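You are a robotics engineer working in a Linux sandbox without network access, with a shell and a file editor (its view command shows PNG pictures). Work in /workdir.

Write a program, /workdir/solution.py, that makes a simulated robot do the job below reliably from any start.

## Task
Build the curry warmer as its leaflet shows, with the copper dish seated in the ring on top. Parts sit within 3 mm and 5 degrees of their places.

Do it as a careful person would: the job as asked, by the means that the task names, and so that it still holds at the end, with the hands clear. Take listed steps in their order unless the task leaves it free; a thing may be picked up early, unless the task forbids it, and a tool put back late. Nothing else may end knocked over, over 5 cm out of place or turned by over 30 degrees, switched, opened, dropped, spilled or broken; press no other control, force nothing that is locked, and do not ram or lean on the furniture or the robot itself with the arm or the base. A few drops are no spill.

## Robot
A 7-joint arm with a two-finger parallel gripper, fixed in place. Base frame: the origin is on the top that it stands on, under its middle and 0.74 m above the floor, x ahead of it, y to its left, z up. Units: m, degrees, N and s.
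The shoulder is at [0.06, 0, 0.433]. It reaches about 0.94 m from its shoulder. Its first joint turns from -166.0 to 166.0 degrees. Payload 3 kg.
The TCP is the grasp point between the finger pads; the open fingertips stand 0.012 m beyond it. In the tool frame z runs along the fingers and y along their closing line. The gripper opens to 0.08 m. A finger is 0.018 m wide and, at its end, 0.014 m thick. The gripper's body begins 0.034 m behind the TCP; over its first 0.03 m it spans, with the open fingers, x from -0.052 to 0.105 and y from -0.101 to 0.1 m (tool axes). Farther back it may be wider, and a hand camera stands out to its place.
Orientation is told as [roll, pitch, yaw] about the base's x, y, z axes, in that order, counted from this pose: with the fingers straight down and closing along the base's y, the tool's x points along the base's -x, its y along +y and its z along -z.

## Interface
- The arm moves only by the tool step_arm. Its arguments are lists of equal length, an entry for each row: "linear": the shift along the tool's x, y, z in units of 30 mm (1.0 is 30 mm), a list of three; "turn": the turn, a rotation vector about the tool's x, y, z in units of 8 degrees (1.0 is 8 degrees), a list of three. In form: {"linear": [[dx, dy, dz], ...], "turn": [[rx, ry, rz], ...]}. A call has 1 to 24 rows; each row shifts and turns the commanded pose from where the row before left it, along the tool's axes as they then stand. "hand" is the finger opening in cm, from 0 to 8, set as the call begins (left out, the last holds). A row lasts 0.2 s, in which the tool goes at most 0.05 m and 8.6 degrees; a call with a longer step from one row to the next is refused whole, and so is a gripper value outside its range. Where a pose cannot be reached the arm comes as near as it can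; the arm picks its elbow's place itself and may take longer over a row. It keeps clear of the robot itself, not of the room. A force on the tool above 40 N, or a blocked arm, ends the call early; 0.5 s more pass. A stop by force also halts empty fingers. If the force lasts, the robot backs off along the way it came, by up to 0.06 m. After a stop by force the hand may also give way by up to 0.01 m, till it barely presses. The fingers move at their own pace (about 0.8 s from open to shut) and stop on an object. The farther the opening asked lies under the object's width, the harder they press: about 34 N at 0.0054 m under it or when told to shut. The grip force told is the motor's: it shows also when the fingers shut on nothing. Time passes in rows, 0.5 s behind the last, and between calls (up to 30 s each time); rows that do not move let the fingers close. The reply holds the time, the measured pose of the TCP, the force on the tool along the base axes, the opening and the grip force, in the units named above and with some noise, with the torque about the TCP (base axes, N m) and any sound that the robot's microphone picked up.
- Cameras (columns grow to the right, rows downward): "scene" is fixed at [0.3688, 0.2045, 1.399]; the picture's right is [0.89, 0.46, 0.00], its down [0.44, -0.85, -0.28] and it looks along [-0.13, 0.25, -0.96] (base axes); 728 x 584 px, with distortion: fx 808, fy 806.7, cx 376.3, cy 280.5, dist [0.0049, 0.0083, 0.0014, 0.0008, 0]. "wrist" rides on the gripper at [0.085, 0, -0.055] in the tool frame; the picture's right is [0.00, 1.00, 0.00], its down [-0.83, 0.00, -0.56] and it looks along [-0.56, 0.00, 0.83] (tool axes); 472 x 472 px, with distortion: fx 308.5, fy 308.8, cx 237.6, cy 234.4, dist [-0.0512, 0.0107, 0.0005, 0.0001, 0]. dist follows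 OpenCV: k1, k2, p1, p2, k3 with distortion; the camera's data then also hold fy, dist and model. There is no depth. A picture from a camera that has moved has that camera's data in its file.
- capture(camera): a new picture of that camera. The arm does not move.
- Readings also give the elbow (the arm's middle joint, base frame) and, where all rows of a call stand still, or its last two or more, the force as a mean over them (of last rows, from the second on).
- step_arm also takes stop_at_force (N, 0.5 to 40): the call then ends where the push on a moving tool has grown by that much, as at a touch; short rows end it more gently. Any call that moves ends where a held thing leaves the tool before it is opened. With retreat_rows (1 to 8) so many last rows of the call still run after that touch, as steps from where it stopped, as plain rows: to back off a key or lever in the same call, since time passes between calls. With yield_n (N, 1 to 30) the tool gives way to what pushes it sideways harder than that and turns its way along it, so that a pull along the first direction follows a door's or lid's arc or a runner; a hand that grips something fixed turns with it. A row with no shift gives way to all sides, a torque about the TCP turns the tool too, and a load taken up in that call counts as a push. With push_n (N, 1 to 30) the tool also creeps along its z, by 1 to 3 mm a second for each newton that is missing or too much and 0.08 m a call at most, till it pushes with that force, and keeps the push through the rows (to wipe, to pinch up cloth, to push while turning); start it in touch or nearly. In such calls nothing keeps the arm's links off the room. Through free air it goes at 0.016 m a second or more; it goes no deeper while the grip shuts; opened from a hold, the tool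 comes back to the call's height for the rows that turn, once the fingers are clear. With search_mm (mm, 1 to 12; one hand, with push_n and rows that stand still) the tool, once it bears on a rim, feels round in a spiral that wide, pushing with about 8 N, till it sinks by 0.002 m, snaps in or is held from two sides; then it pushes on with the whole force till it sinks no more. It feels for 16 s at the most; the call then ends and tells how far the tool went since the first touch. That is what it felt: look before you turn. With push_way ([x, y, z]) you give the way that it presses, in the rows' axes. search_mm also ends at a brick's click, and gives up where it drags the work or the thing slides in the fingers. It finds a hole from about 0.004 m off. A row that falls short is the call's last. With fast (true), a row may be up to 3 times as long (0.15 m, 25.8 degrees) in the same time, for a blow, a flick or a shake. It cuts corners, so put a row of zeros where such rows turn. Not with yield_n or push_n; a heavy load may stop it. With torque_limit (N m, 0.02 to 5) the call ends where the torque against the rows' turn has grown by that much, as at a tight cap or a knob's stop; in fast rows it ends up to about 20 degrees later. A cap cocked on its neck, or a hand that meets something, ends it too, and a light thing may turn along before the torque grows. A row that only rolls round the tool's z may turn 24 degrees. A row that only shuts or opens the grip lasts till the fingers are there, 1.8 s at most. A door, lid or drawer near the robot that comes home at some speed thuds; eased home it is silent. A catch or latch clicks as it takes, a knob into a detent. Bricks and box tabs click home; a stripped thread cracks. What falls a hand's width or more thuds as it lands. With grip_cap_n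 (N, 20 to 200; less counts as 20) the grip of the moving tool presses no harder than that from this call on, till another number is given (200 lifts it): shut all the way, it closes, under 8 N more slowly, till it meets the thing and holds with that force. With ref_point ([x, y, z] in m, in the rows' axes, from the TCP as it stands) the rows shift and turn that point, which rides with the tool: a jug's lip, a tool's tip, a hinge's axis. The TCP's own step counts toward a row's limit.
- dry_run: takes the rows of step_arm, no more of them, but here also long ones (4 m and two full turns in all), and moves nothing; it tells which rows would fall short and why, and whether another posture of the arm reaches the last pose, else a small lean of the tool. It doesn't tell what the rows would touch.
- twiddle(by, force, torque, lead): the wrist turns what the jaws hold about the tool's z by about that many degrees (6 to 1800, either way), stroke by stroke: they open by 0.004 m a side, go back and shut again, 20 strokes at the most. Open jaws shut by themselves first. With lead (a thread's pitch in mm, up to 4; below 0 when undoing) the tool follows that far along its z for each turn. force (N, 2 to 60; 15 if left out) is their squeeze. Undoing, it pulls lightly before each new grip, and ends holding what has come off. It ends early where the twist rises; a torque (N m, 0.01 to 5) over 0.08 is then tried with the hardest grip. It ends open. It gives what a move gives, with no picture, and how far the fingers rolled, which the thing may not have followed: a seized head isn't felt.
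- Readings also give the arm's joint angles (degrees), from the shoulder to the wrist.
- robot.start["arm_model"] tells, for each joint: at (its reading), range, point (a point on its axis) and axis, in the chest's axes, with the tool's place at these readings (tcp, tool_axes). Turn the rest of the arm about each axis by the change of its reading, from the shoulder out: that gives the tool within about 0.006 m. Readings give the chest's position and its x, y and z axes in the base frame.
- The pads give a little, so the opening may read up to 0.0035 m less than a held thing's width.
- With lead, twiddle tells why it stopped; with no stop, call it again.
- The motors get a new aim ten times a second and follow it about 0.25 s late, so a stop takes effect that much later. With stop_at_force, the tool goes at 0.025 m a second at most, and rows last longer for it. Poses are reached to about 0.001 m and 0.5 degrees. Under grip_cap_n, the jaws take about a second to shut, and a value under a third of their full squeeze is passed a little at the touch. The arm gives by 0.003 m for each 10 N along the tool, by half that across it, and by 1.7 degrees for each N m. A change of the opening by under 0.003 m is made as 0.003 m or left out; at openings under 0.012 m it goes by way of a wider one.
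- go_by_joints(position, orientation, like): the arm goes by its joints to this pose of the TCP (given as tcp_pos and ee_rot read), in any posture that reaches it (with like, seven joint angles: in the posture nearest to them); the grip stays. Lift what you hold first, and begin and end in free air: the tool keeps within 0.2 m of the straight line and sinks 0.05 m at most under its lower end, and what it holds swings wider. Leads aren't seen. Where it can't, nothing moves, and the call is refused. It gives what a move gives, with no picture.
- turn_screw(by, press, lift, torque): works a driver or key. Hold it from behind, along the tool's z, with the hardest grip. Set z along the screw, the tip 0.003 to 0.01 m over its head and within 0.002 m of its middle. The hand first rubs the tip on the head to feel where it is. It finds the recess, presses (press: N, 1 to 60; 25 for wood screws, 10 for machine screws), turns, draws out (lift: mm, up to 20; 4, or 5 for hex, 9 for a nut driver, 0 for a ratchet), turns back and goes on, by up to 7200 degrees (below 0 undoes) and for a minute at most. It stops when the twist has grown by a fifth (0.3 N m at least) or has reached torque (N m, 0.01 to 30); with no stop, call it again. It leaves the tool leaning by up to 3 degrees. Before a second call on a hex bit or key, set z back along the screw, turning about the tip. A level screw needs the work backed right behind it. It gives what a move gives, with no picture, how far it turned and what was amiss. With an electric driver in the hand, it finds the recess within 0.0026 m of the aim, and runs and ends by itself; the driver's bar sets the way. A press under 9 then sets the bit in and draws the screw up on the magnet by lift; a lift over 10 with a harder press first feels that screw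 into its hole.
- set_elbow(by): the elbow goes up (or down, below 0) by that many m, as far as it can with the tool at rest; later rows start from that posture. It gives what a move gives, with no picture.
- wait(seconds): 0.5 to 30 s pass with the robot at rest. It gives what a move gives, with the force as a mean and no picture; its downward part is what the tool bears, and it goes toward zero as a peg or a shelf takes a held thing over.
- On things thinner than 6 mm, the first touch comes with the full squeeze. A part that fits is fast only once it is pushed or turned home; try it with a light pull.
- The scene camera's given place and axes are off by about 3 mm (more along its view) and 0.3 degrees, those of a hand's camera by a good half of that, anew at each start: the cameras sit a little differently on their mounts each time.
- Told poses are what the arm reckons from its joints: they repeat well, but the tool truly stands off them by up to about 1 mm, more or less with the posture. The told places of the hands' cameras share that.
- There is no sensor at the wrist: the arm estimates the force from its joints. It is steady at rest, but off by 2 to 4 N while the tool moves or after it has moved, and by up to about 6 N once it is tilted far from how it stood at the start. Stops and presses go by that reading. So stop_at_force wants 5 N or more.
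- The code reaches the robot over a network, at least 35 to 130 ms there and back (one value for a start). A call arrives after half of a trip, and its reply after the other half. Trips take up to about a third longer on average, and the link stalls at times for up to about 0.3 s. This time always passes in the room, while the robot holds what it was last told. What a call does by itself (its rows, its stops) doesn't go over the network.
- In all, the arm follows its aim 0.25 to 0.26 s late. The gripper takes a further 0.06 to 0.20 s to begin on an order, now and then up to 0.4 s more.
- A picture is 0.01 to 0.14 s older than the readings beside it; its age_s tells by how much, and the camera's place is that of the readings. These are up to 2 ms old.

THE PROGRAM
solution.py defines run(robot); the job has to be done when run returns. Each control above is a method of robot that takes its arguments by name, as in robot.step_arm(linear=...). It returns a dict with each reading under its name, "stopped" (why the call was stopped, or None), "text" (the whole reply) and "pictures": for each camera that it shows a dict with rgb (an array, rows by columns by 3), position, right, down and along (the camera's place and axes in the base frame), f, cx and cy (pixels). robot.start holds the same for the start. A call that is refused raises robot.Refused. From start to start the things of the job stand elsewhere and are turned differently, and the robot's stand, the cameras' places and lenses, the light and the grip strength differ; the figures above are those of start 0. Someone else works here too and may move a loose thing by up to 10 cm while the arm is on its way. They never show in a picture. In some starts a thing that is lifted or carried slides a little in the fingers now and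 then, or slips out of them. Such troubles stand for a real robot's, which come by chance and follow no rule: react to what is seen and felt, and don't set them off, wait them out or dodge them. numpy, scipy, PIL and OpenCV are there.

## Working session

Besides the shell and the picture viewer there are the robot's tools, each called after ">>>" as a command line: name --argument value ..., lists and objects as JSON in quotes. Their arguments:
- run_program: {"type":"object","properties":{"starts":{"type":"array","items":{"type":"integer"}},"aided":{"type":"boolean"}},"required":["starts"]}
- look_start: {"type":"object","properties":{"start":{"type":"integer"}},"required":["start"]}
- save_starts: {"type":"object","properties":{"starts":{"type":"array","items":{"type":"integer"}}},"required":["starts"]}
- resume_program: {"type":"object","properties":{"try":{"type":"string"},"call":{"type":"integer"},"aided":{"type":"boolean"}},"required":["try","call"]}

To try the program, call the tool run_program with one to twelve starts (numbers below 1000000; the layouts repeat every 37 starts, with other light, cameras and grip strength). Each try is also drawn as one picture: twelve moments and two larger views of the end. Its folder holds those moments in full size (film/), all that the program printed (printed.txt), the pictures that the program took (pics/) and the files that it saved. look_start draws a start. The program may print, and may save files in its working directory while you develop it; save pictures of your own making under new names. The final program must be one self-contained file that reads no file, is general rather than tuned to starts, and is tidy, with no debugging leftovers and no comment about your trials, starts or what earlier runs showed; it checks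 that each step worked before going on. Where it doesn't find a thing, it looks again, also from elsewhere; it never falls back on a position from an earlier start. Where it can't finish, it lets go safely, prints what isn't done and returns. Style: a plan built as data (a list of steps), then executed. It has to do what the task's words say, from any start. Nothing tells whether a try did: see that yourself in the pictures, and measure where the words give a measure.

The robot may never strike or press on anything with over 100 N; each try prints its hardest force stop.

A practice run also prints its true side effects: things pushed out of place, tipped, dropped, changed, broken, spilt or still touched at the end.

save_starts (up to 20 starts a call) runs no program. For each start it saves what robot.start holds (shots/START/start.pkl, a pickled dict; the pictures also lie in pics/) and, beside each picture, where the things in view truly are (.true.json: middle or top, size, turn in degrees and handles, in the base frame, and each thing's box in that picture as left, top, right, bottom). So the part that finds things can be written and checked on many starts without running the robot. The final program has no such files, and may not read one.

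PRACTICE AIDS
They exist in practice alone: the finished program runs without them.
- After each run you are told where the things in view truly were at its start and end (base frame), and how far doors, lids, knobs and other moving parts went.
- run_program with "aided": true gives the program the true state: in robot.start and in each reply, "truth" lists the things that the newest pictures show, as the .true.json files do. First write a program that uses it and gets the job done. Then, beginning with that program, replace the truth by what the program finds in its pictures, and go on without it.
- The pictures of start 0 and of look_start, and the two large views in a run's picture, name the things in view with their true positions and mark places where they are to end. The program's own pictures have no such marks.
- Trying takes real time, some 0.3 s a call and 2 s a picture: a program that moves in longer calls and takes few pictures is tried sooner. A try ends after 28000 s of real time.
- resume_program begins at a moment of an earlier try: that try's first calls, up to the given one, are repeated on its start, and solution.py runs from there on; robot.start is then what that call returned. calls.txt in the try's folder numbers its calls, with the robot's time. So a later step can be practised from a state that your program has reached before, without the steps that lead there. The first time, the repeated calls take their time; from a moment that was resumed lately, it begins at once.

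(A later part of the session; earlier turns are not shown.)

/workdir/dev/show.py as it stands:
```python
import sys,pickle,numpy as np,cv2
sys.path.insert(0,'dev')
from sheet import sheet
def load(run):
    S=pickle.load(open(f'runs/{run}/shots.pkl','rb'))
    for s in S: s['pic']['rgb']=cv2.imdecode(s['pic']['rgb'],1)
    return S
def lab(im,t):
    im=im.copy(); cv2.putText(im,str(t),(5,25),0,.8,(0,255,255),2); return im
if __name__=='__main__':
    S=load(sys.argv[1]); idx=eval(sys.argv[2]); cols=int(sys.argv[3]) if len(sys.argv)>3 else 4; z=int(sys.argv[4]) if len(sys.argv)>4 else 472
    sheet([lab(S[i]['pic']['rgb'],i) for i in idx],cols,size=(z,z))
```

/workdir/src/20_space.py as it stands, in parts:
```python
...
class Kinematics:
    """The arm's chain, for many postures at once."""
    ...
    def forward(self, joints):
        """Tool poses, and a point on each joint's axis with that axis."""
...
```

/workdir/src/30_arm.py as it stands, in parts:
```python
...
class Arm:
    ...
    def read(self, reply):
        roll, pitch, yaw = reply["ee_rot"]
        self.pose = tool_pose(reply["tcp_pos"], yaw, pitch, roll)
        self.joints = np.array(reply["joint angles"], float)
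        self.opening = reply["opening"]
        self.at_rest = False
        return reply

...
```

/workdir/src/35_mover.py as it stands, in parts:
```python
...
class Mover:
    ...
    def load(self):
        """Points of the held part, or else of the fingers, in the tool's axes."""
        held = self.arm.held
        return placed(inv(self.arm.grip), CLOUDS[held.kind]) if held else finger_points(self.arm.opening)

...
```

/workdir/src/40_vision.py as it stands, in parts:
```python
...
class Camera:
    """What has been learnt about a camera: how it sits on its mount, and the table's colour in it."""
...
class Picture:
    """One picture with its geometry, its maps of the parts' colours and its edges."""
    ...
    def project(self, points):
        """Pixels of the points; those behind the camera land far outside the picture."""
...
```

```bash
cd /workdir && cat src/45_eyes.py
```

```text
# ---------------------------------------------------------------- finding the things

def stances(heights, tilts=(0,), radius=0.0, yaws=(0,)):
    """Poses of a thing that lies flat at one of the heights, or leans on something with its lowest edge there."""
    return [pose((0, 0, height + radius * np.sin(np.radians(tilt))), yaw, tilt)
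            for height in heights for tilt in tilts for yaw in (range(0, 360, 45) if tilt else yaws)]


AS_LAID_OUT = {
    "leaflet": stances([0], yaws=range(0, 360, 4)),
    "base": stances([0]),
    "ring": stances([REST_H]),
    "dish": stances([0]),
    "tealight": stances([0]),
    "row": stances([0], yaws=range(0, 180, 4)),
}
ANYHOW = {
    **AS_LAID_OUT,
    "tealight": stances([0, 0.007, 0.014, 0.021, 0.03]) + stances([0], [35], TEALIGHT_R),
    "post": stances([BASE_H + POST_HALF, PEG_END]) + [
        pose((0, 0, height), yaw, tilt) for height, tilt in [(POST_R, 90), (0.017, 70), (0.026, 90), (0.028, 50), (0.034, 70)]
        for yaw in range(0, 180 if tilt == 90 else 360, 15)],
    "ring": stances([0, REST_H, 0.028, RING_SEAT, RING_SEAT + RING_H]) + stances([0], [10, 20, 32], RING_R),
    "dish": stances([0, 0.018, RING_SEAT, RING_SEAT + RING_H]) + stances([0, RING_SEAT], [12, 25], RING_BORE),
}
LEAST_COLOURS = {"base": 0.1, "ring": 0.1, "dish": 0.1, "tealight": 0.6, "post": 0.2, "row": 0.3}
LEAST_EDGES = {"base": 0.6, "ring": 0.62, "dish": 0.6, "tealight": 0.72, "post": 0.55, "row": 0.58}
VIEW_DISTANCE = {"base": 0.2, "ring": 0.21, "dish": 0.26, "tealight": 0.18, "post": 0.17, "row": 0.22}
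FREE, LEVEL = (0.01, 0.01, 0.01, 10, 10, 5), (0.01, 0.01, 0.002, 0, 0, 5)
LYING, SLIGHT = (0, 0.01, 0.01, 5, 0, 0), (0.002, 0.002, 0.0005, 0, 0, 0.7)


def upright(frame):
    return pose(frame[:3, 3], yaw_of(frame))


def along_axis(frame):
    """A post's frame, turned about its axis till y is level, with z not pointing down."""
    x, y, z = frame[:3, 2] * (1 if frame[2, 2] >= 0 else -1)
    return pose(frame[:3, 3], np.degrees(np.arctan2(y, x)), np.degrees(np.arccos(min(z, 1))))


class Eyes:
    """Keeps the list of things in step with what the cameras show."""

    def __init__(self, arm, mover, things):
        self.arm, self.mover, self.things = arm, mover, things
        self.cameras = {"scene": Camera(), "wrist": Camera()}
        scene = self.shoot("scene").frame
        middle = bearing(pose(scene[:3, 3] - scene[:3, 2] * scene[2, 3] / scene[2, 2]))
        self.lookouts = cycle([[(middle + turn, pitch) for turn in turns]
                               for turns, pitch in [((-30, 0, 30, 62), 22), ((72, 45, 15, -15, -48), 42)]])

    def shoot(self, camera="wrist"):
        self.arm.settle()
        shot = self.arm.robot.capture(camera=camera)["pictures"][camera]
        picture = Picture(shot, self.cameras[camera], self.arm.pose, self.arm.opening)
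        if camera == "scene":
            picture.clear = picture.without(arm_clouds(self.mover.kinematics, self.arm.joints, self.arm.pose))
        return picture

    def overview(self):
        """Pictures of the whole table by both cameras in turn, from other places than the time before."""
        pictures = []
        for toward, pitch in next(self.lookouts):
            with suppress(NoWay):
                self.mover.look_out(toward, pitch)
            pictures += [self.shoot(), self.shoot("scene")]
        return pictures

    def close_ups(self, thing, count):
        pictures = []
        while len(pictures) < count:
            self.mover.view(thing, VIEW_DISTANCE[thing.kind], pictures)
            pictures.append(self.shoot())
        return pictures

    def known(self, thing):
        """The things whose pixels say nothing about this one."""
        return [other for other in other_than(self.things, thing)
                if other.kind in ("robot", "leaflet", "dish") or other is self.arm.held
                or main_colour(other.kind) == main_colour(thing.kind)]

    def guesses(self, thing, ways, middle, reach, pictures, most):
        found = likely_poses(thing.kind, ways[thing.kind], middle, reach, pictures, self.known(thing))
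        return [frame for frame, _ in islice(found, most)]

    def survey(self):
        """Finds all things, measures the cameras' mounts, and returns the base."""
        def shows_close_up(thing):
            return self.recognise(thing, self.close_ups(thing, 2))

        self.things[:] = of_kind(self.things, "robot")
        pictures = self.overview()
        self.spot("leaflet", pictures, lambda leaflet: distance_to([leaflet], np.r_[SHOULDER, 0.1]) > 0.3, 30)
        base = self.spot("base", pictures, lambda thing: self.calibrate(thing, pictures[1::2]))
        for kind in ("dish", "ring", "tealight", "tealight"):
            self.spot(kind, pictures, lambda thing: self.refine(thing, pictures, LEVEL) > 0.05 or shows_close_up(thing))
        row = self.spot("row", pictures, shows_close_up)
        self.things.remove(row)
        self.things += [Thing("holder", row.pose), *[Thing("post", row.pose @ pose(at)) for at in HOLDER_PLACES]]
        self.things += [Thing("rest", raised(ring.pose, -ring.pose[2, 3])) for ring in of_kind(self.things, "ring")]
        self.orient_rest(pictures)
        return base

    def spot(self, kind, pictures, holds_true, most=4):
        """Adds a thing of this kind at the likeliest pose on the whole table that holds true."""
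        thing = Thing(kind, pose())
        for thing.pose in self.guesses(thing, AS_LAID_OUT, SHOULDER, 0.95, pictures, most):
            with suppress(NoWay):
                if holds_true(thing):
                    self.things.append(thing)
                    return thing
        raise Trouble(f"the {kind} is not to be seen")

    def calibrate(self, base, scene_pictures):
        """Fits the base together with the wrist camera's mount, and then the scene camera's mount to the base."""
        pictures = self.close_ups(base, 3)
        on_table, mount = (0.01, 0.01, 0.0003, 0, 0, 5), (0.003, 0.003, 0.003, 0.1, 0.1, 0.1)
        for base.pose in self.guesses(base, AS_LAID_OUT, base.pose[:3, 3], 0.04, pictures, 1):
            fit(base, pictures, self.things, on_table, reach=0.01, camera_freedom=mount)
        turn_to_marks(base, pictures)
        if self.merit(base, pictures, fit(base, pictures, self.things, on_table, reach=0.003, camera_freedom=mount)) < 0.08:
            self.cameras["wrist"].mount = np.eye(4)
            return False
        fit(base, scene_pictures, self.things, np.zeros(6), reach=0.015, camera_freedom=(*mount[:3], 0.5, 0.5, 0.1))
        return True

    def orient_rest(self, pictures):
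        """The ring's holes leave open which way the rails of its rest run; their edges tell."""
        for rest in of_kind(self.things, "rest"):
            both = [Thing("rest", rest.pose @ pose(yaw=turn)) for turn in (0, 90)]
            rest.pose = max(both, key=lambda trial: fit(trial, pictures, other_than(self.things, rest), SLIGHT)).pose

    def refine(self, thing, pictures, freedom):
        """Fits the thing to the pictures from a rough pose. Returns how well it then shows: above 0 is good."""
        others = other_than(self.things, thing)
        fit(thing, pictures, others, freedom, reach=0.8 * LOOKS[thing.kind].grid)
        if thing.kind == "post":
            thing.pose = along_axis(thing.pose)
        if tilt_of(thing.pose) < {"post": 12, "tealight": 5}.get(thing.kind, 2.5):
            thing.pose, freedom = upright(thing.pose), LEVEL
        elif thing.kind == "post" and tilt_of(thing.pose) > 80 and thing.pose[2, 3] < POST_R + 0.004:
            thing.pose, freedom = pose((*thing.pose[:2, 3], POST_R), yaw_of(thing.pose), 90), LYING
        if thing.kind in ("base", "ring", "dish"):
            turn_to_marks(thing, pictures)
        return self.merit(thing, pictures, fit(thing, pictures, others, freedom, reach=0.003))

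    def colours(self, thing, pictures):
        clear = [picture.beside(self.known(thing)) for picture in pictures]
        return float(colour_score(LOOKS[thing.kind].patches, thing.pose, pictures, clear))

    def merit(self, thing, pictures, edge):
        return edge - LEAST_EDGES[thing.kind] + min(self.colours(thing, pictures) - LEAST_COLOURS[thing.kind], 0)

    def recognise(self, thing, pictures):
        """Measures the thing in close-ups, at or near its last place. Returns whether it is there."""
        def results(guesses):
            for guess in guesses:
                for freedom in [LEVEL] * int(tilt_of(guess) < 2) + [FREE] * (thing.kind in KINDS):
                    thing.pose = upright(guess) if freedom is LEVEL else guess
                    result = self.refine(thing, pictures, freedom), thing.pose
                    if all(apart(thing.pose, twin.pose) > 0.01 for twin in of_kind(self.known(thing), thing.kind)):
                        yield result

        before = thing.pose
        guesses = [before, *self.guesses(thing, ANYHOW, before[:3, 3], 0.06, pictures, 3)]
        merit, best = max([(-1, before), *results(guesses)], key=itemgetter(0))
        for far in (0.005, 0.003, 0.0015):
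            if -0.17 < merit < 0.08:
                guesses = [shifted(best, shift) for shift in circle(far, 0, 8)]
                merit, best = max([(merit, best), *results(guesses)], key=itemgetter(0))
        thing.pose = best if merit > 0 else before
        return merit > 0

    def locate(self, thing):
        """Measures the thing from close by, after a search if it has left its place. Returns the close-ups."""
        before, tried = thing.pose, []
        for thing.pose in chain([before], self.search(thing)):
            if sum(apart(thing.pose, frame) < 0.02 for frame in tried) < 2:
                tried.append(thing.pose)
                with suppress(NoWay):
                    pictures = self.close_ups(thing, 2 if len(tried) < 3 else 3)
                    if self.recognise(thing, pictures):
                        return pictures
            thing.pose = before
        raise Trouble(f"the {thing.kind} is not to be found")

    def search(self, thing):
        """Places where the thing may be, seen from over its last place first and from all round the table then."""
        middle = thing.pose[:3, 3]
        with suppress(NoWay):
            self.mover.view(thing, 0.4, [])
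            yield from self.guesses(thing, ANYHOW, middle, 0.25, [self.shoot(), self.shoot("scene")], 2)
        yield from self.guesses(thing, ANYHOW, middle, 0.5, self.overview(), 5)

    def confirm(self, thing, pictures):
        """Corrects the thing's pose by pictures from close by. Returns False if they show it to be gone."""
        before, others = thing.pose, other_than(self.things, thing)
        if sum(len(visible_edges(thing, picture, others)[0]) for picture in pictures) < 25:
            return True
        edge = fit(thing, pictures, others, SLIGHT, about=upright(before), reach=0.003)
        if edge > LEAST_EDGES[thing.kind] - 0.1 and apart(before, thing.pose) < 0.005:
            return True
        thing.pose = before
        return False

    def keep_track(self, loose):
        """Follows, by the scene camera, loose things that someone has moved."""
        picture = self.shoot("scene")
        for thing in of_kind(loose, "tealight", "ring", "dish"):
            bare = colour_score([("wood", 1, LOOKS[thing.kind].patches[0][2])], thing.pose, [picture], [picture.clear])
            if bare > 0.3:
                stance = shifted(thing.pose, (*-thing.pose[:2, 3], 0))
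                found = likely_poses(thing.kind, [stance], thing.pose[:3, 3], 0.13, [picture], self.known(thing))
                for frame, score in islice(found, 1):
                    if score > 0.7:
                        thing.pose = frame

    def measure_grip(self, picture):
        """Finds how the part now sits between the fingers: it may have slid down, spun, and swung as well."""
        def best_of(frames, reach=0.0025):
            trials = [Thing(part.kind, frame) for frame in frames]
            merits = [fit(trial, [picture], [], KINDS[part.kind].play, about=tool, reach=reach)
                      - 2 * apart(trial.pose, part.pose) - 0.004 * norm(turn_between(trial.pose, part.pose))
                      for trial in trials]
            return max(merits), trials[np.argmax(merits)].pose

        part, tool = self.arm.held, self.arm.pose
        wide = part.kind in ("ring", "dish")
        usual = [(yaw, 0, 0) for yaw in (range(-8, 9, 2) if wide else (0,))]
        unusual = [*usual, *product([0], range(-32, 33, 8), (0, -7, 7) if wide else (0,))]
        for swings, enough in (usual, LEAST_EDGES[part.kind] + 0.07), (unusual, 0.42):
            merit, best = best_of(tool @ pose((0, 0, 0), *swing) @ inv(tool) @ raised(part.pose, -slide)
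                                  for swing in swings for slide in np.arange(-0.003, 0.04, 0.003))
            if part.kind == "ring":
                merit, best = best_of(blend(part.pose, best, share) @ pose(yaw=spin)
                                      for share in (0.5, 1) for spin in range(-16, 17, 2))
            if merit > enough:
                part.pose = best_of([best], 0.001)[1]
                self.arm.grip = inv(part.pose) @ tool
                return
        raise Trouble("the part cannot be made out between the fingers")
```

```bash
cd /workdir && cat src/50_task.py; cat dev/look_pole.py dev/only_survey.py dev/hooks.py dev/mk.sh
```

```text
# ---------------------------------------------------------------- building

ATTEMPTS = 8
NUDGES = np.vstack([np.zeros((2, 3)), circle(0.0014, 0, 5), circle(0.0028, 0, 7)])


class Builder:
    """Carries out the plan: each step is tried till its part is seen in its seat."""

    def __init__(self, robot):
        self.stand = Thing("robot", pose())
        self.things = [self.stand]
        self.arm = Arm(robot)
        self.mover = Mover(self.arm, self.things)
        self.eyes = Eyes(self.arm, self.mover, self.things)
        self.base = Thing("base", pose())
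        self.table = None       # points that lie on the table for sure
        self.taken_from = None  # the pose that the held part had
        self.holder_home = None
        self.seated = []

    def build(self):
        try:
            self.persist("survey", self.survey)
            for step in make_plan(self.base):
                self.do(step)
            print("The curry warmer is built.")
        except Trouble as trouble:
            left = ", ".join(step.name for step in make_plan(self.base)[len(self.seated):])
            print(f"Not done: {left} ({trouble}).")
        with suppress(Trouble):
            self.mover.look_out(bearing(self.arm.pose))

    def persist(self, name, action):
        for _ in range(ATTEMPTS):
            try:
                return action()
            except Trouble as trouble:
                print(f"{name}: {trouble}")
                self.let_go()
        raise Trouble(f"{name} failed {ATTEMPTS} times")

    def survey(self):
        self.arm.fingers(WIDEST)
        self.base = self.eyes.survey()
        self.holder_home = of_kind(self.things, "holder")[0].pose
        places = [thing.pose[:3, 3] * (1, 1, 0) for thing in other_than(self.things, self.stand)]
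        self.table = np.vstack([np.linspace(a, b, 16) for a, b in combinations(places, 2)])

    def loose(self, *kinds):
        return of_kind(other_than(self.things, *self.seated), *kinds)

    def do(self, step):
        part = max(self.loose(step.kind), key=lambda thing: distance_to([self.stand], thing.pose[:3, 3]))
        self.mover.failed.clear()
        self.persist(step.name, lambda: self.fit_part(step, part))
        self.seated.append(part)

    def fit_part(self, step, part):
        self.eyes.keep_track(self.loose("tealight", "ring", "dish"))
        if self.is_seated(step, part):
            return
        try:
            self.pick_up(part, seats(step, self.base))
        except NoGrasp:
            self.make_room(part)
            self.eyes.locate(part)
            self.pick_up(part, seats(step, self.base))
        self.set_in(step)
        self.release()
        if not self.is_seated(step, part):
            raise Trouble("the part does not sit in its place")

    def is_seated(self, step, part):
        """Finds the part, wherever it is, and tells whether that is in the step's seat."""
        pictures = self.eyes.locate(part)
        if aside(part.pose, self.base.pose) > BASE_R:
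            return False
        self.watch_base(pictures)
        seat = self.nearest_seat(step, part)
        turned = norm(turn_between(seat, part.pose)) if part.kind in ("ring", "dish") else tilt_of(part.pose)
        return aside(seat, part.pose) < 0.0026 and abs(seat[2, 3] - part.pose[2, 3]) < 0.0028 and turned < 3

    def nearest_seat(self, step, part):
        return min(seats(step, self.base), key=lambda seat: norm(turn_between(seat, part.pose)))

    def watch_base(self, pictures):
        """Finds the base again, with all that stands on it, if the pictures show that it has been moved."""
        if not self.eyes.confirm(self.base, pictures):
            before = self.base.pose
            self.arm.move(overhead(self.arm.pose, 0.08), 0.015)
            self.eyes.locate(self.base)
            self.base.pose = self.base.pose @ pose(yaw=180 * round((yaw_of(before) - yaw_of(self.base.pose)) / 180))
            for thing in self.seated:
                thing.pose = self.base.pose @ inv(before) @ thing.pose

    # Taking a part

    def pick_up(self, part, goals):
        grasp = self.go_over(part, goals)
        self.arm.move(raised(part.pose @ grasp.aim, 0.045), 0.02)
        if not self.eyes.confirm(part, [self.eyes.shoot()]):
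            raise Trouble("the part is no longer where it was seen")
        self.seize(part, grasp)
        self.arm.move(raised(self.arm.pose, 0.014), 0.004)

    def go_over(self, part, goals):
        """Brings the open fingers over the best grasp that the arm can reach, and returns that grasp."""
        for grasp, joints in islice(self.mover.best_grasps(part, goals, self.base), 30):
            tool = part.pose @ grasp.aim
            self.mover.failed.append(tool)
            with suppress(NoWay):
                self.mover.travel(overhead(tool), joints)
                self.arm.fingers(grasp.opening)
                if self.arm.reaches([tool]):
                    return grasp
        raise NoGrasp(f"the hand cannot get at the {part.kind}")

    def seize(self, part, grasp):
        if self.arm.feel(raised(part.pose @ grasp.aim, 0.035), 10) or self.arm.feel(part.pose @ grasp.aim, 10):
            raise Trouble("the hand met something on its way down")
        self.taken_from = part.pose
        self.arm.take(part, grasp)
        self.mover.failed.pop()

    def make_room(self, part):
        """Moves a part that cannot be taken for its seat where it is; a post in the holder goes with that."""
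        holder, = of_kind(self.things, "holder")
        offsets = {post: min(post.pose[:3, 3] - placed(holder.pose, HOLDER_PLACES), key=norm) for post in self.loose("post")}
        posts = [post for post, offset in offsets.items() if norm(offset) < 0.012]
        if part in posts:
            holder.pose = shifted(holder.pose, offsets[part] * (1, 1, 0))
            self.draw_holder(holder, posts, part)
        else:
            goals = self.free_poses(part)
            self.pick_up(part, goals)
            self.put_down(goals)

    def draw_holder(self, holder, posts, part):
        """Slides the holder a little way from its first place, so that the part gets clear of the robot's stand."""
        def gain(shift):
            room = distance_to(other_than(self.things, holder, *posts), placed(self.holder_home, CLOUDS["holder"]) + shift)
            return distance_to([self.stand], part.pose[:3, 3] + 0.03 * UP + shift) + 5 * min(room.min() - 0.005, 0)

        before, goal = holder.pose, shifted(self.holder_home, max(circle(0.038, 0, 24), key=gain))
        self.seize(holder, self.go_over(holder, goal[None]))
        self.arm.feel(goal @ self.arm.grip, KINDS["holder"].push)
        for post in posts:
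            post.pose = holder.pose @ inv(before) @ post.pose
        self.release()

    def free_poses(self, part):
        """Poses in which the part lies where the table has most room."""
        others, places = other_than(self.things, part), []
        room = np.minimum(distance_to(others, self.table) + 0.04, distance_to(others, self.table + 0.08 * UP))
        for i in ranked(-room, np.sum(room > room.max() - 0.02)):
            if len(places) < 4 and all(norm(self.table[i] - place) > 0.04 for place in places):
                places.append(self.table[i])
        lying = pose(POST_R * UP, pitch=90) if part.kind == "post" else pose()
        return np.array([pose(place, yaw) @ lying for place in places for yaw in range(0, 360, 15)])

    # Setting it down

    def set_in(self, step):
        kind = KINDS[step.kind]
        for nudge in NUDGES:
            tool = shifted(self.line_up(step) @ self.arm.grip, nudge)
            self.arm.feel(raised(tool, kind.entry + 0.003), kind.push)
            self.arm.feel(raised(tool, kind.gap), kind.push, 0.0015)
            short = self.arm.pose[2, 3] - tool[2, 3]
            if short < 0.0028:
                return
            self.arm.move(raised(self.arm.pose, 0.012), 0.004)
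            if short > kind.entry + 0.004:
                self.mover.failed.append(tool)
                self.mover.carry(seats(step, self.base), self.base)
        raise Trouble("the part does not go into its seat")

    def line_up(self, step):
        """Brings the held part close over its seat, measures both there, and returns the seat."""
        part, height = self.arm.held, KINDS[step.kind].entry + 0.012
        for _ in range(ATTEMPTS):
            seat = self.nearest_seat(step, part)
            if aside(seat, part.pose) > 0.005 or norm(turn_between(seat, part.pose)) > 6:
                self.mover.carry(seats(step, self.base), self.base)
            else:
                self.arm.feel(raised(seat @ self.arm.grip, height))
            picture = self.eyes.shoot()
            self.eyes.measure_grip(picture)
            self.watch_base([picture])
            seat = self.nearest_seat(step, part)
            if apart(raised(seat, height), part.pose) < 0.003:
                return seat
        raise Trouble("the part does not stay over its seat")

    def put_down(self, goals):
        """Sets the held part down at one of the goals, by feel."""
        goal = self.mover.carry(goals, None)
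        with suppress(Trouble):
            self.eyes.measure_grip(self.eyes.shoot())
        if not self.arm.feel(raised(goal @ self.arm.grip, 0.008)):
            self.arm.feel(raised(goal @ self.arm.grip, -0.0005), pace=0.001)
        self.release()

    def release(self):
        spare = KINDS[self.arm.held.kind].spare if self.arm.held else 0.008
        self.arm.fingers(min(self.arm.opening + spare, WIDEST))
        self.arm.move(overhead(self.arm.pose), 0.015)
        self.arm.fingers(WIDEST)

    def let_go(self):
        """Puts a held part down, if need be where it is, and leaves the open hand over all things."""
        with suppress(Trouble):
            if self.arm.held:
                part = self.arm.held
                return self.put_down(self.free_poses(part) if part.kind == "post" else self.taken_from[None])
        with suppress(Trouble):
            if self.arm.held:
                self.arm.feel(raised(self.arm.pose, -placed(self.arm.pose, self.mover.load())[:, 2].min()), pace=0.002)
        with suppress(Trouble):
            self.release()


def run(robot):
    Builder(robot).build()
def _build(s):
    s.arm.fingers(WIDEST)
    for at,yaw,pitch in [((.42,.25,.45),200,110),((.42,.25,.6),195,140),((.25,.5,.5),230,120),((.25,.5,.7),230,150)]:
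        def rot(r): return pose(at,yaw)@pose(pitch=-pitch+56+34-34)@pose(yaw=r)@FINGERS_DOWN
        tools=np.array([pose(at,yaw+dy)@pose(pitch=-(pitch-20))@pose(yaw=r)@pose(pitch=34)@FINGERS_DOWN for r in range(0,360,30) for dy in (0,)])
        rng=np.random.default_rng(0); T=np.tile(tools,(30,1,1)); K=s.mover.kinematics
        j,ok=K.solve(T,np.c_[rng.uniform(-20,100,len(T)),rng.uniform(-10,60,len(T)),rng.uniform(-60,60,len(T)),rng.uniform(30,130,len(T)),rng.uniform(-160,160,len(T)),rng.uniform(-20,60,len(T)),rng.uniform(-200,110,len(T))])
        for i in ranked(np.where(ok,K.strain(j)+s.mover.effort(j),np.inf),15):
            try: s.arm.swing(T[i],j[i]); s.eyes.shoot(); break
            except Trouble as e: pass
Builder.build=_build
def make_plan(base): return []


# ======== development hooks (not part of the final program)
np.set_printoptions(suppress=True)
import pickle as _pk, time as _time, traceback as _tb
_LOG=open('log.txt','w')
def dbg(*a):
    print(*[np.round(x,4) if isinstance(x,(np.ndarray,float)) else x for x in a],file=_LOG,flush=True)
class _Spy:
    STD={'stopped','text','time_s','tcp_pos','ee_rot','contact_force','ft_torque','opening','grasp_force','joint angles','elbow',"joints allow a turn about the tool's z of",'chest position','chest axes','truth','pictures','mean force','stops so far'}
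    def __init__(s,r):
        s.r=r; s.start=r.start; s.Refused=r.Refused; s.last=r.start; s.n=0; s.verbose=False; s.shots=[]; s.truth=r.start.get('truth')
        for c,p in r.start['pictures'].items(): s.keep(c,p,r.start)
    def keep(s,c,p,o):
        tag='/'.join(f.name for f in _tb.extract_stack() if f.filename.endswith('solution.py') and f.name not in ('run','_run','f','keep','shoot','build','do','persist','<lambda>','fit_part','w'))
        q=dict(p); q['rgb']=cv2.imencode('.png',p['rgb'])[1]
        s.shots.append(dict(cam=c,pic=q,truth=o.get('truth'),tag=tag,call=s.n,state={k:s.last[k] for k in ('tcp_pos','ee_rot','opening','joint angles')}))
        dbg('  #%d PIC %d'%(s.n,len(s.shots)-1),c,tag)
    def __getattr__(s,name):
        def f(**k):
            s.n+=1
            try: o=getattr(s.r,name)(**k)
            except s.Refused as e: dbg('  #%d'%s.n,name,'REFUSED',e); raise
            if name=='capture': s.truth=o.get('truth'); s.keep(k['camera'],o['pictures'][k['camera']],o)
            elif name=='dry_run': dbg('  #%d dry'%s.n,o['text'][:150])
            else:
                s.last=o
                if name!='wait' or s.verbose: dbg('  #%d'%s.n,name,len(k.get('linear',[])) or '',{a:b for a,b in k.items() if a in ('hand','stop_at_force','push_n','search_mm')} or '',o['tcp_pos'],o['ee_rot'],'F',o['contact_force'],o['opening'],o['grasp_force'],[round(j) for j in o['joint angles']],o['time_s'],(o['stopped'] or '')[:90],{a:str(b)[:110] for a,b in o.items() if a not in s.STD and not a.startswith('stopped')} or '')
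            s.verbose='stop_at_force' in k
            return o
        return f
_NAMES={'base':'warmer base','post':'brass post','tealight':'red tealight','ring':'top ring','dish':'copper curry dish','holder':'post holder','row':'post holder','rest':'ring rest','leaflet':'curry warmer leaflet'}
_SPY=[None]
def _err(t):
    tr=[x for sh in _SPY[0].shots[::-1][:12] for x in (sh['truth'] or []) if x['name']==_NAMES.get(t.kind)]
    c=placed(t.pose,[(0,.0965*(t.kind=='leaflet'),{'base':.009,'tealight':.0085,'ring':.004,'dish':.0325,'holder':.009,'row':.009,'rest':.007,'leaflet':.1325}.get(t.kind,0))])[0]
    me='%s at %s yaw %.1f tilt %.1f'%(t.kind,np.round(t.pose[:3,3],4),yaw_of(t.pose),tilt_of(t.pose))
    if not tr: return me
    x=min(tr[:{'post':4,'tealight':2}.get(t.kind,1)*(4 if t.kind in('post','tealight') else 1)],key=lambda x:norm(c-x['centre']))
    return me+' ERR %s trueyaw %s tilt %s'%(np.round((c-x['centre'])*1e3,1),x['yaw'],x['tilt'])
def _wrap(cls,name,after):
    g=getattr(cls,name)
    def w(s,*a,**k):
        r=g(s,*a,**k); after(s,r,*a); return r
    setattr(cls,name,w)
_fit=fit; _E=[0]
def fit(*a,**k):
    _E.append(_fit(*a,**k)); return _E[-1]
_lp=likely_poses
def likely_poses(kind,*a):
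    r=list(islice(_lp(kind,*a),30)); dbg('   likely',kind,[(np.round(f[:3,3],3).tolist(),round(float(tilt_of(f))),round(float(s),2)) for f,s in r[:3]]); return r
_wrap(Eyes,'merit',lambda s,r,t,P,e:dbg('   merit %s edge %.2f colour %.2f'%(t.kind,e,s.colours(t,P)),t.pose[:3,3],round(tilt_of(t.pose))))
_wrap(Eyes,'recognise',lambda s,r,t,P:dbg('RECOGNISE',r,_err(t)))
_wrap(Eyes,'confirm',lambda s,r,t,P:dbg('CONFIRM',r,'%.2f'%_E[-1],_err(t)))
_wrap(Eyes,'measure_grip',lambda s,r,P:dbg('GRIP %.2f'%_E[-1],np.round(s.arm.grip[:3,3]*1e3,1),_err(s.arm.held)))
_wrap(Eyes,'survey',lambda s,r:[dbg('SURVEY',_err(t)) for t in s.things]+[dbg('MOUNT',s.cameras['wrist'].mount[:3,3]*1e3)])
_wrap(Builder,'is_seated',lambda s,r,st,t:dbg('SEATED',r,np.round(((inv(s.base.pose)@t.pose)[:3,3]-st.seat)*1e3,1)) if aside(t.pose,s.base.pose)<.08 else 0)
_wrap(Builder,'set_in',lambda s,r,st:dbg('SETIN',np.round(((inv(s.base.pose)@s.arm.held.pose)[:3,3]-st.seat)*1e3,1)))
def _final(s,r,st):
    tr=[x for sh in _SPY[0].shots[::-1][:2] for x in (sh['truth'] or [])]; b=[x for x in tr if x['name']=='warmer base']; c=[x for x in tr if x['name']==_NAMES[st.kind]]
    if b and c:
        B=pose((*b[0]['centre'][:2],0),yaw_of(s.base.pose)+wrapped(b[0]['yaw']-yaw_of(s.base.pose),180)); seat=placed(B,[st.seat])[0]+UP*{'tealight':.008,'ring':.004,'dish':.032}.get(st.kind,0)
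        x=min(c,key=lambda x:norm(seat-x['centre'])); dbg('FINAL',st.kind,'%.1f'%(1e3*norm(seat-x['centre'])),'%.0f'%({'ring':abs(wrapped(x['yaw']-b[0]['yaw'],90)),'dish':abs(wrapped(x['yaw']-b[0]['yaw'],180))}.get(st.kind,0)+min(x['tilt'],180-x['tilt'])))
_wrap(Builder,'do',_final)
_wrap(Builder,'make_room',lambda s,r,t:dbg('MADE ROOM'))
_fp=Builder.fit_part
def _fit_part(s,step,part):
    dbg('STEP',step.name)
    try: return _fp(s,step,part)
    except Trouble as e: dbg('TROUBLE',e); raise
_fit_part.__code__=_fit_part.__code__.replace(co_name='w'); Builder.fit_part=_fit_part
_run=run
def run(robot):
    spy=_SPY[0]=_Spy(robot); t=_time.time()
    try: _run(spy)
    finally:
        dbg('real time',_time.time()-t,'cpu',_time.process_time())
        for c in ('wrist','scene'): spy.capture(camera=c)
        _pk.dump(spy.shots,open('shots.pkl','wb'))
cd /workdir; cat src/*.py "$@" > solution.py; python -m py_compile solution.py; wc -l solution.py
```

```bash
cd /workdir && ls -t runs | head -8 && cat dev/v.py && for d in runs/018_*; do echo $d; head -c 2500 $d/log.txt; break; done
```

```text
019_start35
018_start448
018_start72
018_start383
015_start76
015_start67
015_start74
015_start66
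import sys,json,time,pickle; sys.path.insert(0,'dev')
from show import *
for f in ('10_geom','20_space','30_arm','35_mover','40_vision','45_eyes','50_task'): exec(compile(open(f'src/{f}.py').read(),f,'exec'))
np.set_printoptions(precision=2,suppress=True,linewidth=200)
NAMES={'warmer base':'base','brass post':'post','red tealight':'tealight','top ring':'ring','copper curry dish':'dish','post holder':'holder','ring rest':'rest','curry warmer leaflet':'leaflet'}
def true_things(tr):
    return [Thing(NAMES[t['name']],pose([*t['centre'][:2],t['centre'][2] if t['name']=='brass post' else t['foot_top_z'][0]],t['yaw'],t['tilt'])@pose((0,-.0965 if 'leaf' in t['name'] else 0,0))) for t in tr or [] if t['name'] in NAMES]
ROBOT=Thing('robot',pose())
KIN=Kinematics(pickle.load(open('shots/0/start.pkl','rb')))
def mkpic(pic,cam,name,st):
    r,pi,y=st['ee_rot']; tool=tool_pose(st['tcp_pos'],y,pi,r); p=Picture(pic,cam,tool,st['opening']); p.tool=tool; p.opening=st['opening']
    if name=='scene': p.clear=p.without(arm_clouds(KIN,np.array(st['joint angles'],float),tool))
    return p
class Run:
    def __init__(s,name):
        s.name=name; s.S=load(name); s.cams={'wrist':Camera(),'scene':Camera()}; s.pic(0); s.pic(1); s.pic(3)
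    def pic(s,i):
        x=s.S[i]; p=mkpic(x['pic'],s.cams[x['cam']],x['cam'],x['state']); p.true=true_things(x['truth']); p.i=i; return p
    def __len__(s): return len(s.S)
def draw(p,things,others=(),z=2,crop=None,mask=False):
    im=p.rgb.copy()
    if mask: im[p.clear<.5]//=2
    im=cv2.resize(im,None,fx=z,fy=z,interpolation=cv2.INTER_CUBIC); allp=[]
    for t in things:
        pts=visible_edges(t,p,[o for o in others if o is not t])[0] if LOOKS[t.kind].rims else np.vstack([x[2] for x in LOOKS[t.kind].patches[:2]])
        if LOOKS[t.kind].marks: pts=np.vstack([pts,LOOKS[t.kind].marks[2]])
        px=(p.project(placed(t.pose,pts))+.5)*z-.5; allp+=[q for q in px if 0<=q[0]<im.shape[1] and 0<=q[1]<im.shape[0]]
        for q in px:
            if np.abs(q).max()<1e4: cv2.circle(im,tuple(int(v*16) for v in q),16,(0,255,255),-1,cv2.LINE_AA,4)
    if crop and allp:
        allp=np.array(allp); c=(allp.min(0)+allp.max(0))/2; h=int((allp.max(0)-allp.min(0)).max()+crop*z)
        im=cv2.getRectSubPix(im,(h,h),(float(round(c[0])),float(round(c[1]))))
    return im
RUNS=['009_start1','009_start2']+['010_start%d'%n for n in (4,5,8,10,14,19,21,36)]
def of(ts,k): return [t for t in ts if t.kind==k]
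def calib(R,show=False):
    P=[R.pic(i) for i in (9,10,11)]; tb=of(P[0].true,'base')[0]; b=Thing('base',tb.pose.copy()); oth=[ROBOT]+[t for t in P[0].true if t.kind!='base']
    s=fit(b,P,oth,(.01,.01,.0002,0,0,5),camera_freedom=(.002,.002,.002,.05,.05,.05))
    if show: print(R.name,round(s,2),(b.pose-tb.pose)[:3,3]*1e3,round(yaw_of(b.pose)-yaw_of(tb.pose),2),R.cams['wrist'].mount[:3,3]*1e3,turn_between(np.eye(4),R.cams['wrist'].mount))
    return b,P
def rimstats(acc,t,p,others,win=1.5):
    pts,tan=visible_edges(t,p,others)
    if not len(pts): return
    w=placed(t.pose,pts); px,n=p.across(w,tan@t.pose[:3,:3].T); sl=np.sum((p.project(w+1e-5*np.eye(3)[:,None])-px)*n,axis=-1).T/1e-5@t.pose[:3,:3]
    m,sh=nearest_edges(p,px,n,win); L=LOOKS[t.kind]
    for r,c,_ in L.rims:
        d=pts-c; k=(abs(norm(d[:,:2],axis=1)-r)<1e-6)&(abs(d[:,2])<1e-6)&(tan[:,2]==0)
        acc.setdefault((t.kind,round(r*1e3,1),round(float(c[2])*1e3,1)),[]).append(np.c_[(sl[k]*d[k]).sum(1)/r,sl[k,2],m[k],sh[k]])
    k=tan[:,2]==1
    if k.any(): acc.setdefault((t.kind,'wall'),[]).append(np.c_[(sl[k,:2]*pts[k,:2]).sum(1)/L.wall[0],sl[k,2],m[k],sh[k]])
def report(acc):
    for k,v in acc.items():
        v=np.vstack(v)
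        if len(v)<5: continue
        w=v[:,3]**2; x=np.linalg.lstsq(v[:,:2]*w[:,None],v[:,2]*w,rcond=1e-3)[0]; print(k,len(v),'dr,dz',x*1e3,'rms px %.2f sharp %.2f'%(np.sqrt(np.average((v[:,2]-v[:,:2]@x)**2,weights=w)),v[:,3].mean()))
def tagged(R):
    """indices of pictures by step and role, for attempts that went through"""
    out=[]; cur=None
    for l in open(f'runs/{R.name}/log.txt'):
        if l.startswith('STEP'): cur=[l[5:].strip(),[],True]; out.append(cur)
        elif l.startswith('TROUBLE'): cur[2]=False
        elif cur and ' PIC ' in l: cur[1].append(int(l.split()[2]))
    return [(n,[k for k in KINDS if k in n][0],dict(zip('over near grip lift hover low low_s down after after_s'.split(),i))) for n,i,ok in out if ok]
def idx(R,step=None,tag=None,cam='wrist'):
    out=[]; cur='survey'
    for l in open(f'runs/{R.name}/log.txt'):
        if l.startswith('STEP'): cur=l[5:].strip()
        elif l.startswith('real time'): break
        elif ' PIC ' in l:
            w=l.split()+['']
            if w[3]==cam and (step is None or step in cur) and (tag is None or w[4] in tag): out.append(int(w[2]))
    return out
def calib2(R):
    P=[R.pic(i) for i in idx(R,'survey',['survey/survey/calibrate/close_ups','survey/survey/spot/calibrate/close_ups'])[-3:]]; tb=of(P[0].true,'base')[0]; b=Thing('base',tb.pose.copy()); oth=[ROBOT]+[t for t in P[0].true if t.kind!='base']
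    for reach in (.01,.003): fit(b,P,oth,(.01,.01,.0003,0,0,5),reach=reach,camera_freedom=(.003,.003,.003,.1,.1,.1))
    R.off=(b.pose-tb.pose)[:3,3]; return b
runs/018_start383
  #0 PIC 0 scene __init__
  #0 PIC 1 wrist __init__
  #2 PIC 2 scene __init__/__init__
  #3 step_arm 1 {'hand': 8.0} [-0.0907, 0.3236, 0.2508] [0.0, -0.1, 0.0] F [0.0, 0.0, 0.0] 0.0799 0.0 [44, -47, 82, 158, 64, 54, 71] 2.0  
  #5 go_by_joints REFUSED it found no way there; nothing moved
  #6 dry every row is in reach
  #7 step_arm 4  [-0.0253, 0.2961, 0.2609] [0.0, 0.1, 0.0] F [-0.2, -1.8, -1.1] 0.0799 0.1 [39, -86, 82, 165, 81, 88, 54] 5.6  
  #8 go_by_joints REFUSED it found no way there; nothing moved
  #10 PIC 3 wrist survey/survey/overview
  #11 PIC 4 scene survey/survey/overview
  #12 go_by_joints REFUSED it found no way there; nothing moved
  #13 PIC 5 wrist survey/survey/overview
  #14 PIC 6 scene survey/survey/overview
  #15 PIC 7 wrist survey/survey/overview
  #16 PIC 8 scene survey/survey/overview
  #17 PIC 9 wrist survey/survey/overview
  #18 PIC 10 scene survey/survey/overview
   likely leaflet [([0.04, 0.73, 0.0], 0, 0.93), ([0.1, 0.79, 0.0], 0, 0.57), ([0.085, 0.91, 0.0], 0, 0.54)]
   likely base [([0.34, 0.46, 0.0], 0, 0.81), ([0.24, 0.73, 0.0], 0, 0.7), ([0.27, -0.04, 0.0], 0, 0.45)]
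  #19 go_by_joints REFUSED it found no way there; nothing moved
  #20 go_by_joints REFUSED it found no way there; nothing moved
  #21 go_by_joints REFUSED it found no way there; nothing moved
  #22 go_by_joints REFUSED it found no way there; nothing moved
  #23 go_by_joints REFUSED it found no way there; nothing moved
  #24 go_by_joints REFUSED it found no way there; nothing moved
  #25 go_by_joints REFUSED it found no way there; nothing moved
  #26 go_by_joints REFUSED it found no way there; nothing moved
  #27 go_by_joints REFUSED it found no way there; nothing moved
  #28 go_by_joints REFUSED it found no way there; nothing moved
  #29 go_by_joints REFUSED it found no way there; nothing moved
  #30 go_by_joints REFUSED it found no way there; nothing moved
  #31 go_by_joints REFUSED it found no way there; nothing moved
  #32 go_by_joints REFUSED it found no way there; nothing moved
  #33 go_by_joints REFUSED it found no way there; nothing moved
  #34 go_by_joints REFUSED it found no way there; nothing moved
  #35 go_by_joints REFUSED it found no way there; nothing moved
  #36 go_by_joints REFUSED it found no way there; nothing moved
  #37 go_by_joints REFUSED it found no way there; nothing moved
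  #38 go_by_joints REFUSED it found no way there; nothing moved
  #39 go_by_joints REFUSED it found no way there; nothing moved
  #40 go_by_joints REFUSED it found n
```

```bash
cd /workdir && ls shots | wc -l && python - <<'E'
import pickle,glob,numpy as np
rows=[]
for f in glob.glob('shots/*/start.pkl'):
    s=pickle.load(open(f,'rb'))
    p=np.array(s['tcp_pos']); b=np.degrees(np.arctan2(p[1],p[0]-.06))
    rows.append((b,f.split('/')[1],p.round(3).tolist(),np.round(s['ee_rot']).tolist(),np.round(s['joint angles']).tolist(),s['elbow']))
rows.sort()
for r in rows[:4]+rows[-14:]: print(round(r[0]),*r[1:])
E
```

```text
77
-108 23 [-0.098, -0.489, 0.308] [0.0, 0.0, -0.0] [-107.0, 4.0, -1.0, 133.0, 0.0, 42.0, -108.0] [0.0281, -0.0998, 0.742]
-106 16 [-0.084, -0.499, 0.246] [0.0, 0.0, 0.0] [-104.0, 12.0, -2.0, 134.0, 1.0, 34.0, -107.0] [0.0211, -0.143, 0.7239]
-103 32 [-0.052, -0.501, 0.266] [0.0, 0.0, -0.0] [-101.0, 9.0, -2.0, 134.0, 0.0, 37.0, -103.0] [0.0328, -0.128, 0.732]
-88 17 [0.074, -0.489, 0.314] [0.0, 0.0, -0.0] [-88.0, -0.0, -0.0, 138.0, 0.0, 42.0, -88.0] [0.0618, -0.082, 0.7492]
98 5 [0.001, 0.438, 0.286] [0.0, -0.0, 0.0] [63.0, -5.0, 35.0, 148.0, 4.0, 36.0, 94.0] [0.0359, 0.0579, 0.754]
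98 414 [0.005, 0.381, 0.333] [0.0, -0.0, 0.0] [62.0, -24.0, 38.0, 155.0, 20.0, 47.0, 83.0] [-0.0192, -0.0399, 0.7481]
99 4 [-0.012, 0.434, 0.267] [0.0, 0.0, 0.0] [82.0, -2.0, 18.0, 149.0, 1.0, 33.0, 99.0] [0.045, 0.0719, 0.7509]
100 395 [-0.007, 0.397, 0.341] [0.0, 0.0, 0.0] [59.0, -23.0, 42.0, 152.0, 20.0, 48.0, 84.0] [-0.021, -0.0282, 0.7481]
101 394 [-0.031, 0.486, 0.271] [-0.0, 0.0, 0.0] [124.0, 6.0, -23.0, 138.0, 4.0, 36.0, 98.0] [0.0259, 0.109, 0.739]
104 382 [-0.078, 0.536, 0.308] [0.0, 0.0, 0.0] [126.0, 11.0, -22.0, 125.0, 6.0, 45.0, 100.0] [0.006, 0.1271, 0.729]
108 401 [-0.087, 0.455, 0.337] [0.0, 0.0, -0.0] [60.0, -6.0, 48.0, 139.0, 6.0, 46.0, 103.0] [0.0169, 0.048, 0.753]
108 431 [-0.11, 0.514, 0.291] [0.0, 0.0, 0.0] [127.0, 11.0, -19.0, 128.0, 5.0, 42.0, 105.0] [0.0, 0.124, 0.7292]
109 440 [-0.11, 0.508, 0.262] [0.0, 0.0, -0.0] [129.0, 13.0, -20.0, 130.0, 7.0, 38.0, 104.0] [-0.0111, 0.133, 0.723]
113 11 [-0.119, 0.412, 0.341] [-0.0, 0.0, 0.0] [99.0, -10.0, 15.0, 144.0, 3.0, 46.0, 111.0] [0.035, 0.0221, 0.7579]
114 448 [-0.082, 0.326, 0.25] [0.0, 0.0, 0.0] [42.0, -49.0, 82.0, 158.0, 66.0, 55.0, 68.0] [-0.1651, -0.094, 0.65]
115 379 [-0.151, 0.461, 0.262] [0.0, 0.0, 0.0] [130.0, 9.0, -15.0, 136.0, 4.0, 36.0, 112.0] [-0.0051, 0.1121, 0.7328]
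115 383 [-0.091, 0.324, 0.251] [0.0, -0.0, 0.0] [44.0, -47.0, 82.0, 158.0, 64.0, 54.0, 71.0] [-0.1581, -0.0969, 0.6562]
117 6 [-0.196, 0.5, 0.289] [0.0, -0.0, 0.0] [131.0, 14.0, -14.0, 124.0, 5.0, 43.0, 114.0] [-0.0251, 0.1278, 0.721]
```

```bash
cd /workdir && ls shots/383/pics runs/018_start383 runs/018_start383/film && python - <<'E'
import cv2,numpy as np,glob
a=cv2.imread('shots/383/pics/000_scene.png'); f=sorted(glob.glob('runs/018_start383/film/*')); b=cv2.imread(f[0])
b=cv2.resize(b,(int(b.shape[1]*a.shape[0]/b.shape[0]),a.shape[0]))
cv2.imwrite('/tmp/a.png',np.hstack([a,b]))
E
```

```text
runs/018_start383:
calls.txt
film
film.png
log.txt
pics
printed.txt
shots.pkl
solution.py

runs/018_start383/film:
00_0s.png
01_19s.png
02_29s.png
03_54s.png
04_71s.png
05_88s.png
06_110s.png
07_133s.png
08_142s.png
09_158s.png
10_159s.png
11_182s.png

shots/383/pics:
000_scene.json
000_scene.png
000_scene.true.json
000_wrist.json
000_wrist.png
000_wrist.true.json
```

View /tmp/a.png

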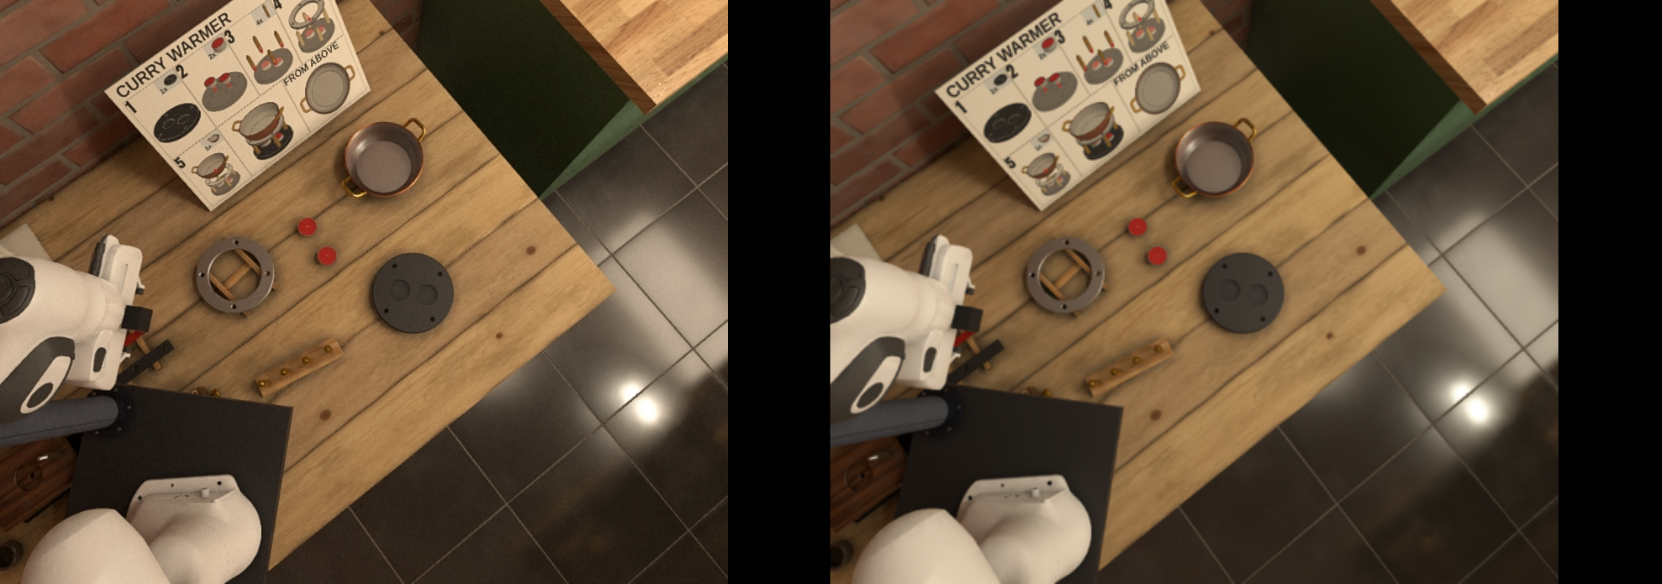

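```bash
cd /workdir && cat > /tmp/g.py <<'E'
exec(open('dev/v.py').read())
np.set_printoptions(precision=3,suppress=True,linewidth=200)
ims=[]
for n in (383,448,395,401):
    s=pickle.load(open(f'shots/{n}/start.pkl','rb')); K=Kinematics(s); j=np.array(s['joint angles'],float)
    T,P,A=K.forward(j[None]); print(n,j,'\n',np.c_[P[0],A[0]][2:])
    p=Picture(s['pictures']['scene'],Camera(),T[0],.08); im=cv2.copyMakeBorder(p.rgb.copy(),0,150,250,0,cv2.BORDER_CONSTANT)
    def line(a,b,c): 
        q=p.project(np.array([a,b],float))+(250,0); cv2.line(im,tuple(int(v) for v in q[0]),tuple(int(v) for v in q[1]),c,2)
    line((-.155,.175,.1),(-.155,.175,.55),(255,0,0))
    for a,b in zip(P[0][1:],P[0][2:]): line(a,b,(0,255,0))
    ims.append(im[150:,:600])
print(K.low,K.high)
cv2.imwrite('/tmp/a.png',np.hstack(ims[:3])[...,::-1])
E
python /tmp/g.py
```

```text
383 [ 43.9 -47.4  81.8 158.3  64.4  53.8  70.8] 
 [[-0.107 -0.161  0.647 -0.53  -0.51   0.677]
 [-0.158 -0.097  0.655 -0.582 -0.362 -0.729]
 [-0.12   0.24   0.458  0.265  0.763 -0.59 ]
 [-0.12   0.24   0.458 -0.945  0.327 -0.001]
 [-0.091  0.323  0.351  0.001  0.    -1.   ]]
448 [ 42.2 -48.6  82.1 158.4  65.7  54.8  68.4] 
 [[-0.116 -0.159  0.642 -0.556 -0.504  0.661]
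 [-0.165 -0.094  0.651 -0.578 -0.338 -0.743]
 [-0.114  0.244  0.457  0.297  0.761 -0.577]
 [-0.114  0.244  0.457 -0.931  0.365  0.004]
 [-0.082  0.326  0.35  -0.003  0.001 -1.   ]]
395 [ 59.  -22.9  41.5 151.5  20.3  47.8  84.2] 
 [[-0.003 -0.105  0.724 -0.2   -0.334  0.921]
 [-0.021 -0.029  0.748 -0.956 -0.137 -0.258]
 [-0.015  0.31   0.548  0.075  0.738 -0.67 ]
 [-0.015  0.31   0.548 -0.995  0.1   -0.001]
 [-0.007  0.397  0.441  0.001  0.002 -1.   ]]
401 [ 60.3  -6.3  47.5 138.7   6.5  45.8 103.1] 
 [[ 0.043 -0.03   0.747 -0.054 -0.095  0.994]
 [ 0.017  0.048  0.753 -0.95  -0.302 -0.081]
 [-0.067  0.37   0.544 -0.162  0.698 -0.698]
 [-0.067  0.37   0.544 -0.974 -0.226  0.   ]
 [-0.087  0.455  0.437 -0.    -0.001 -1.   ]]
[-161.  -96. -161.    9. -161.  -30. -206.] [161.  96. 161. 171. 161. 176. 116.]
```

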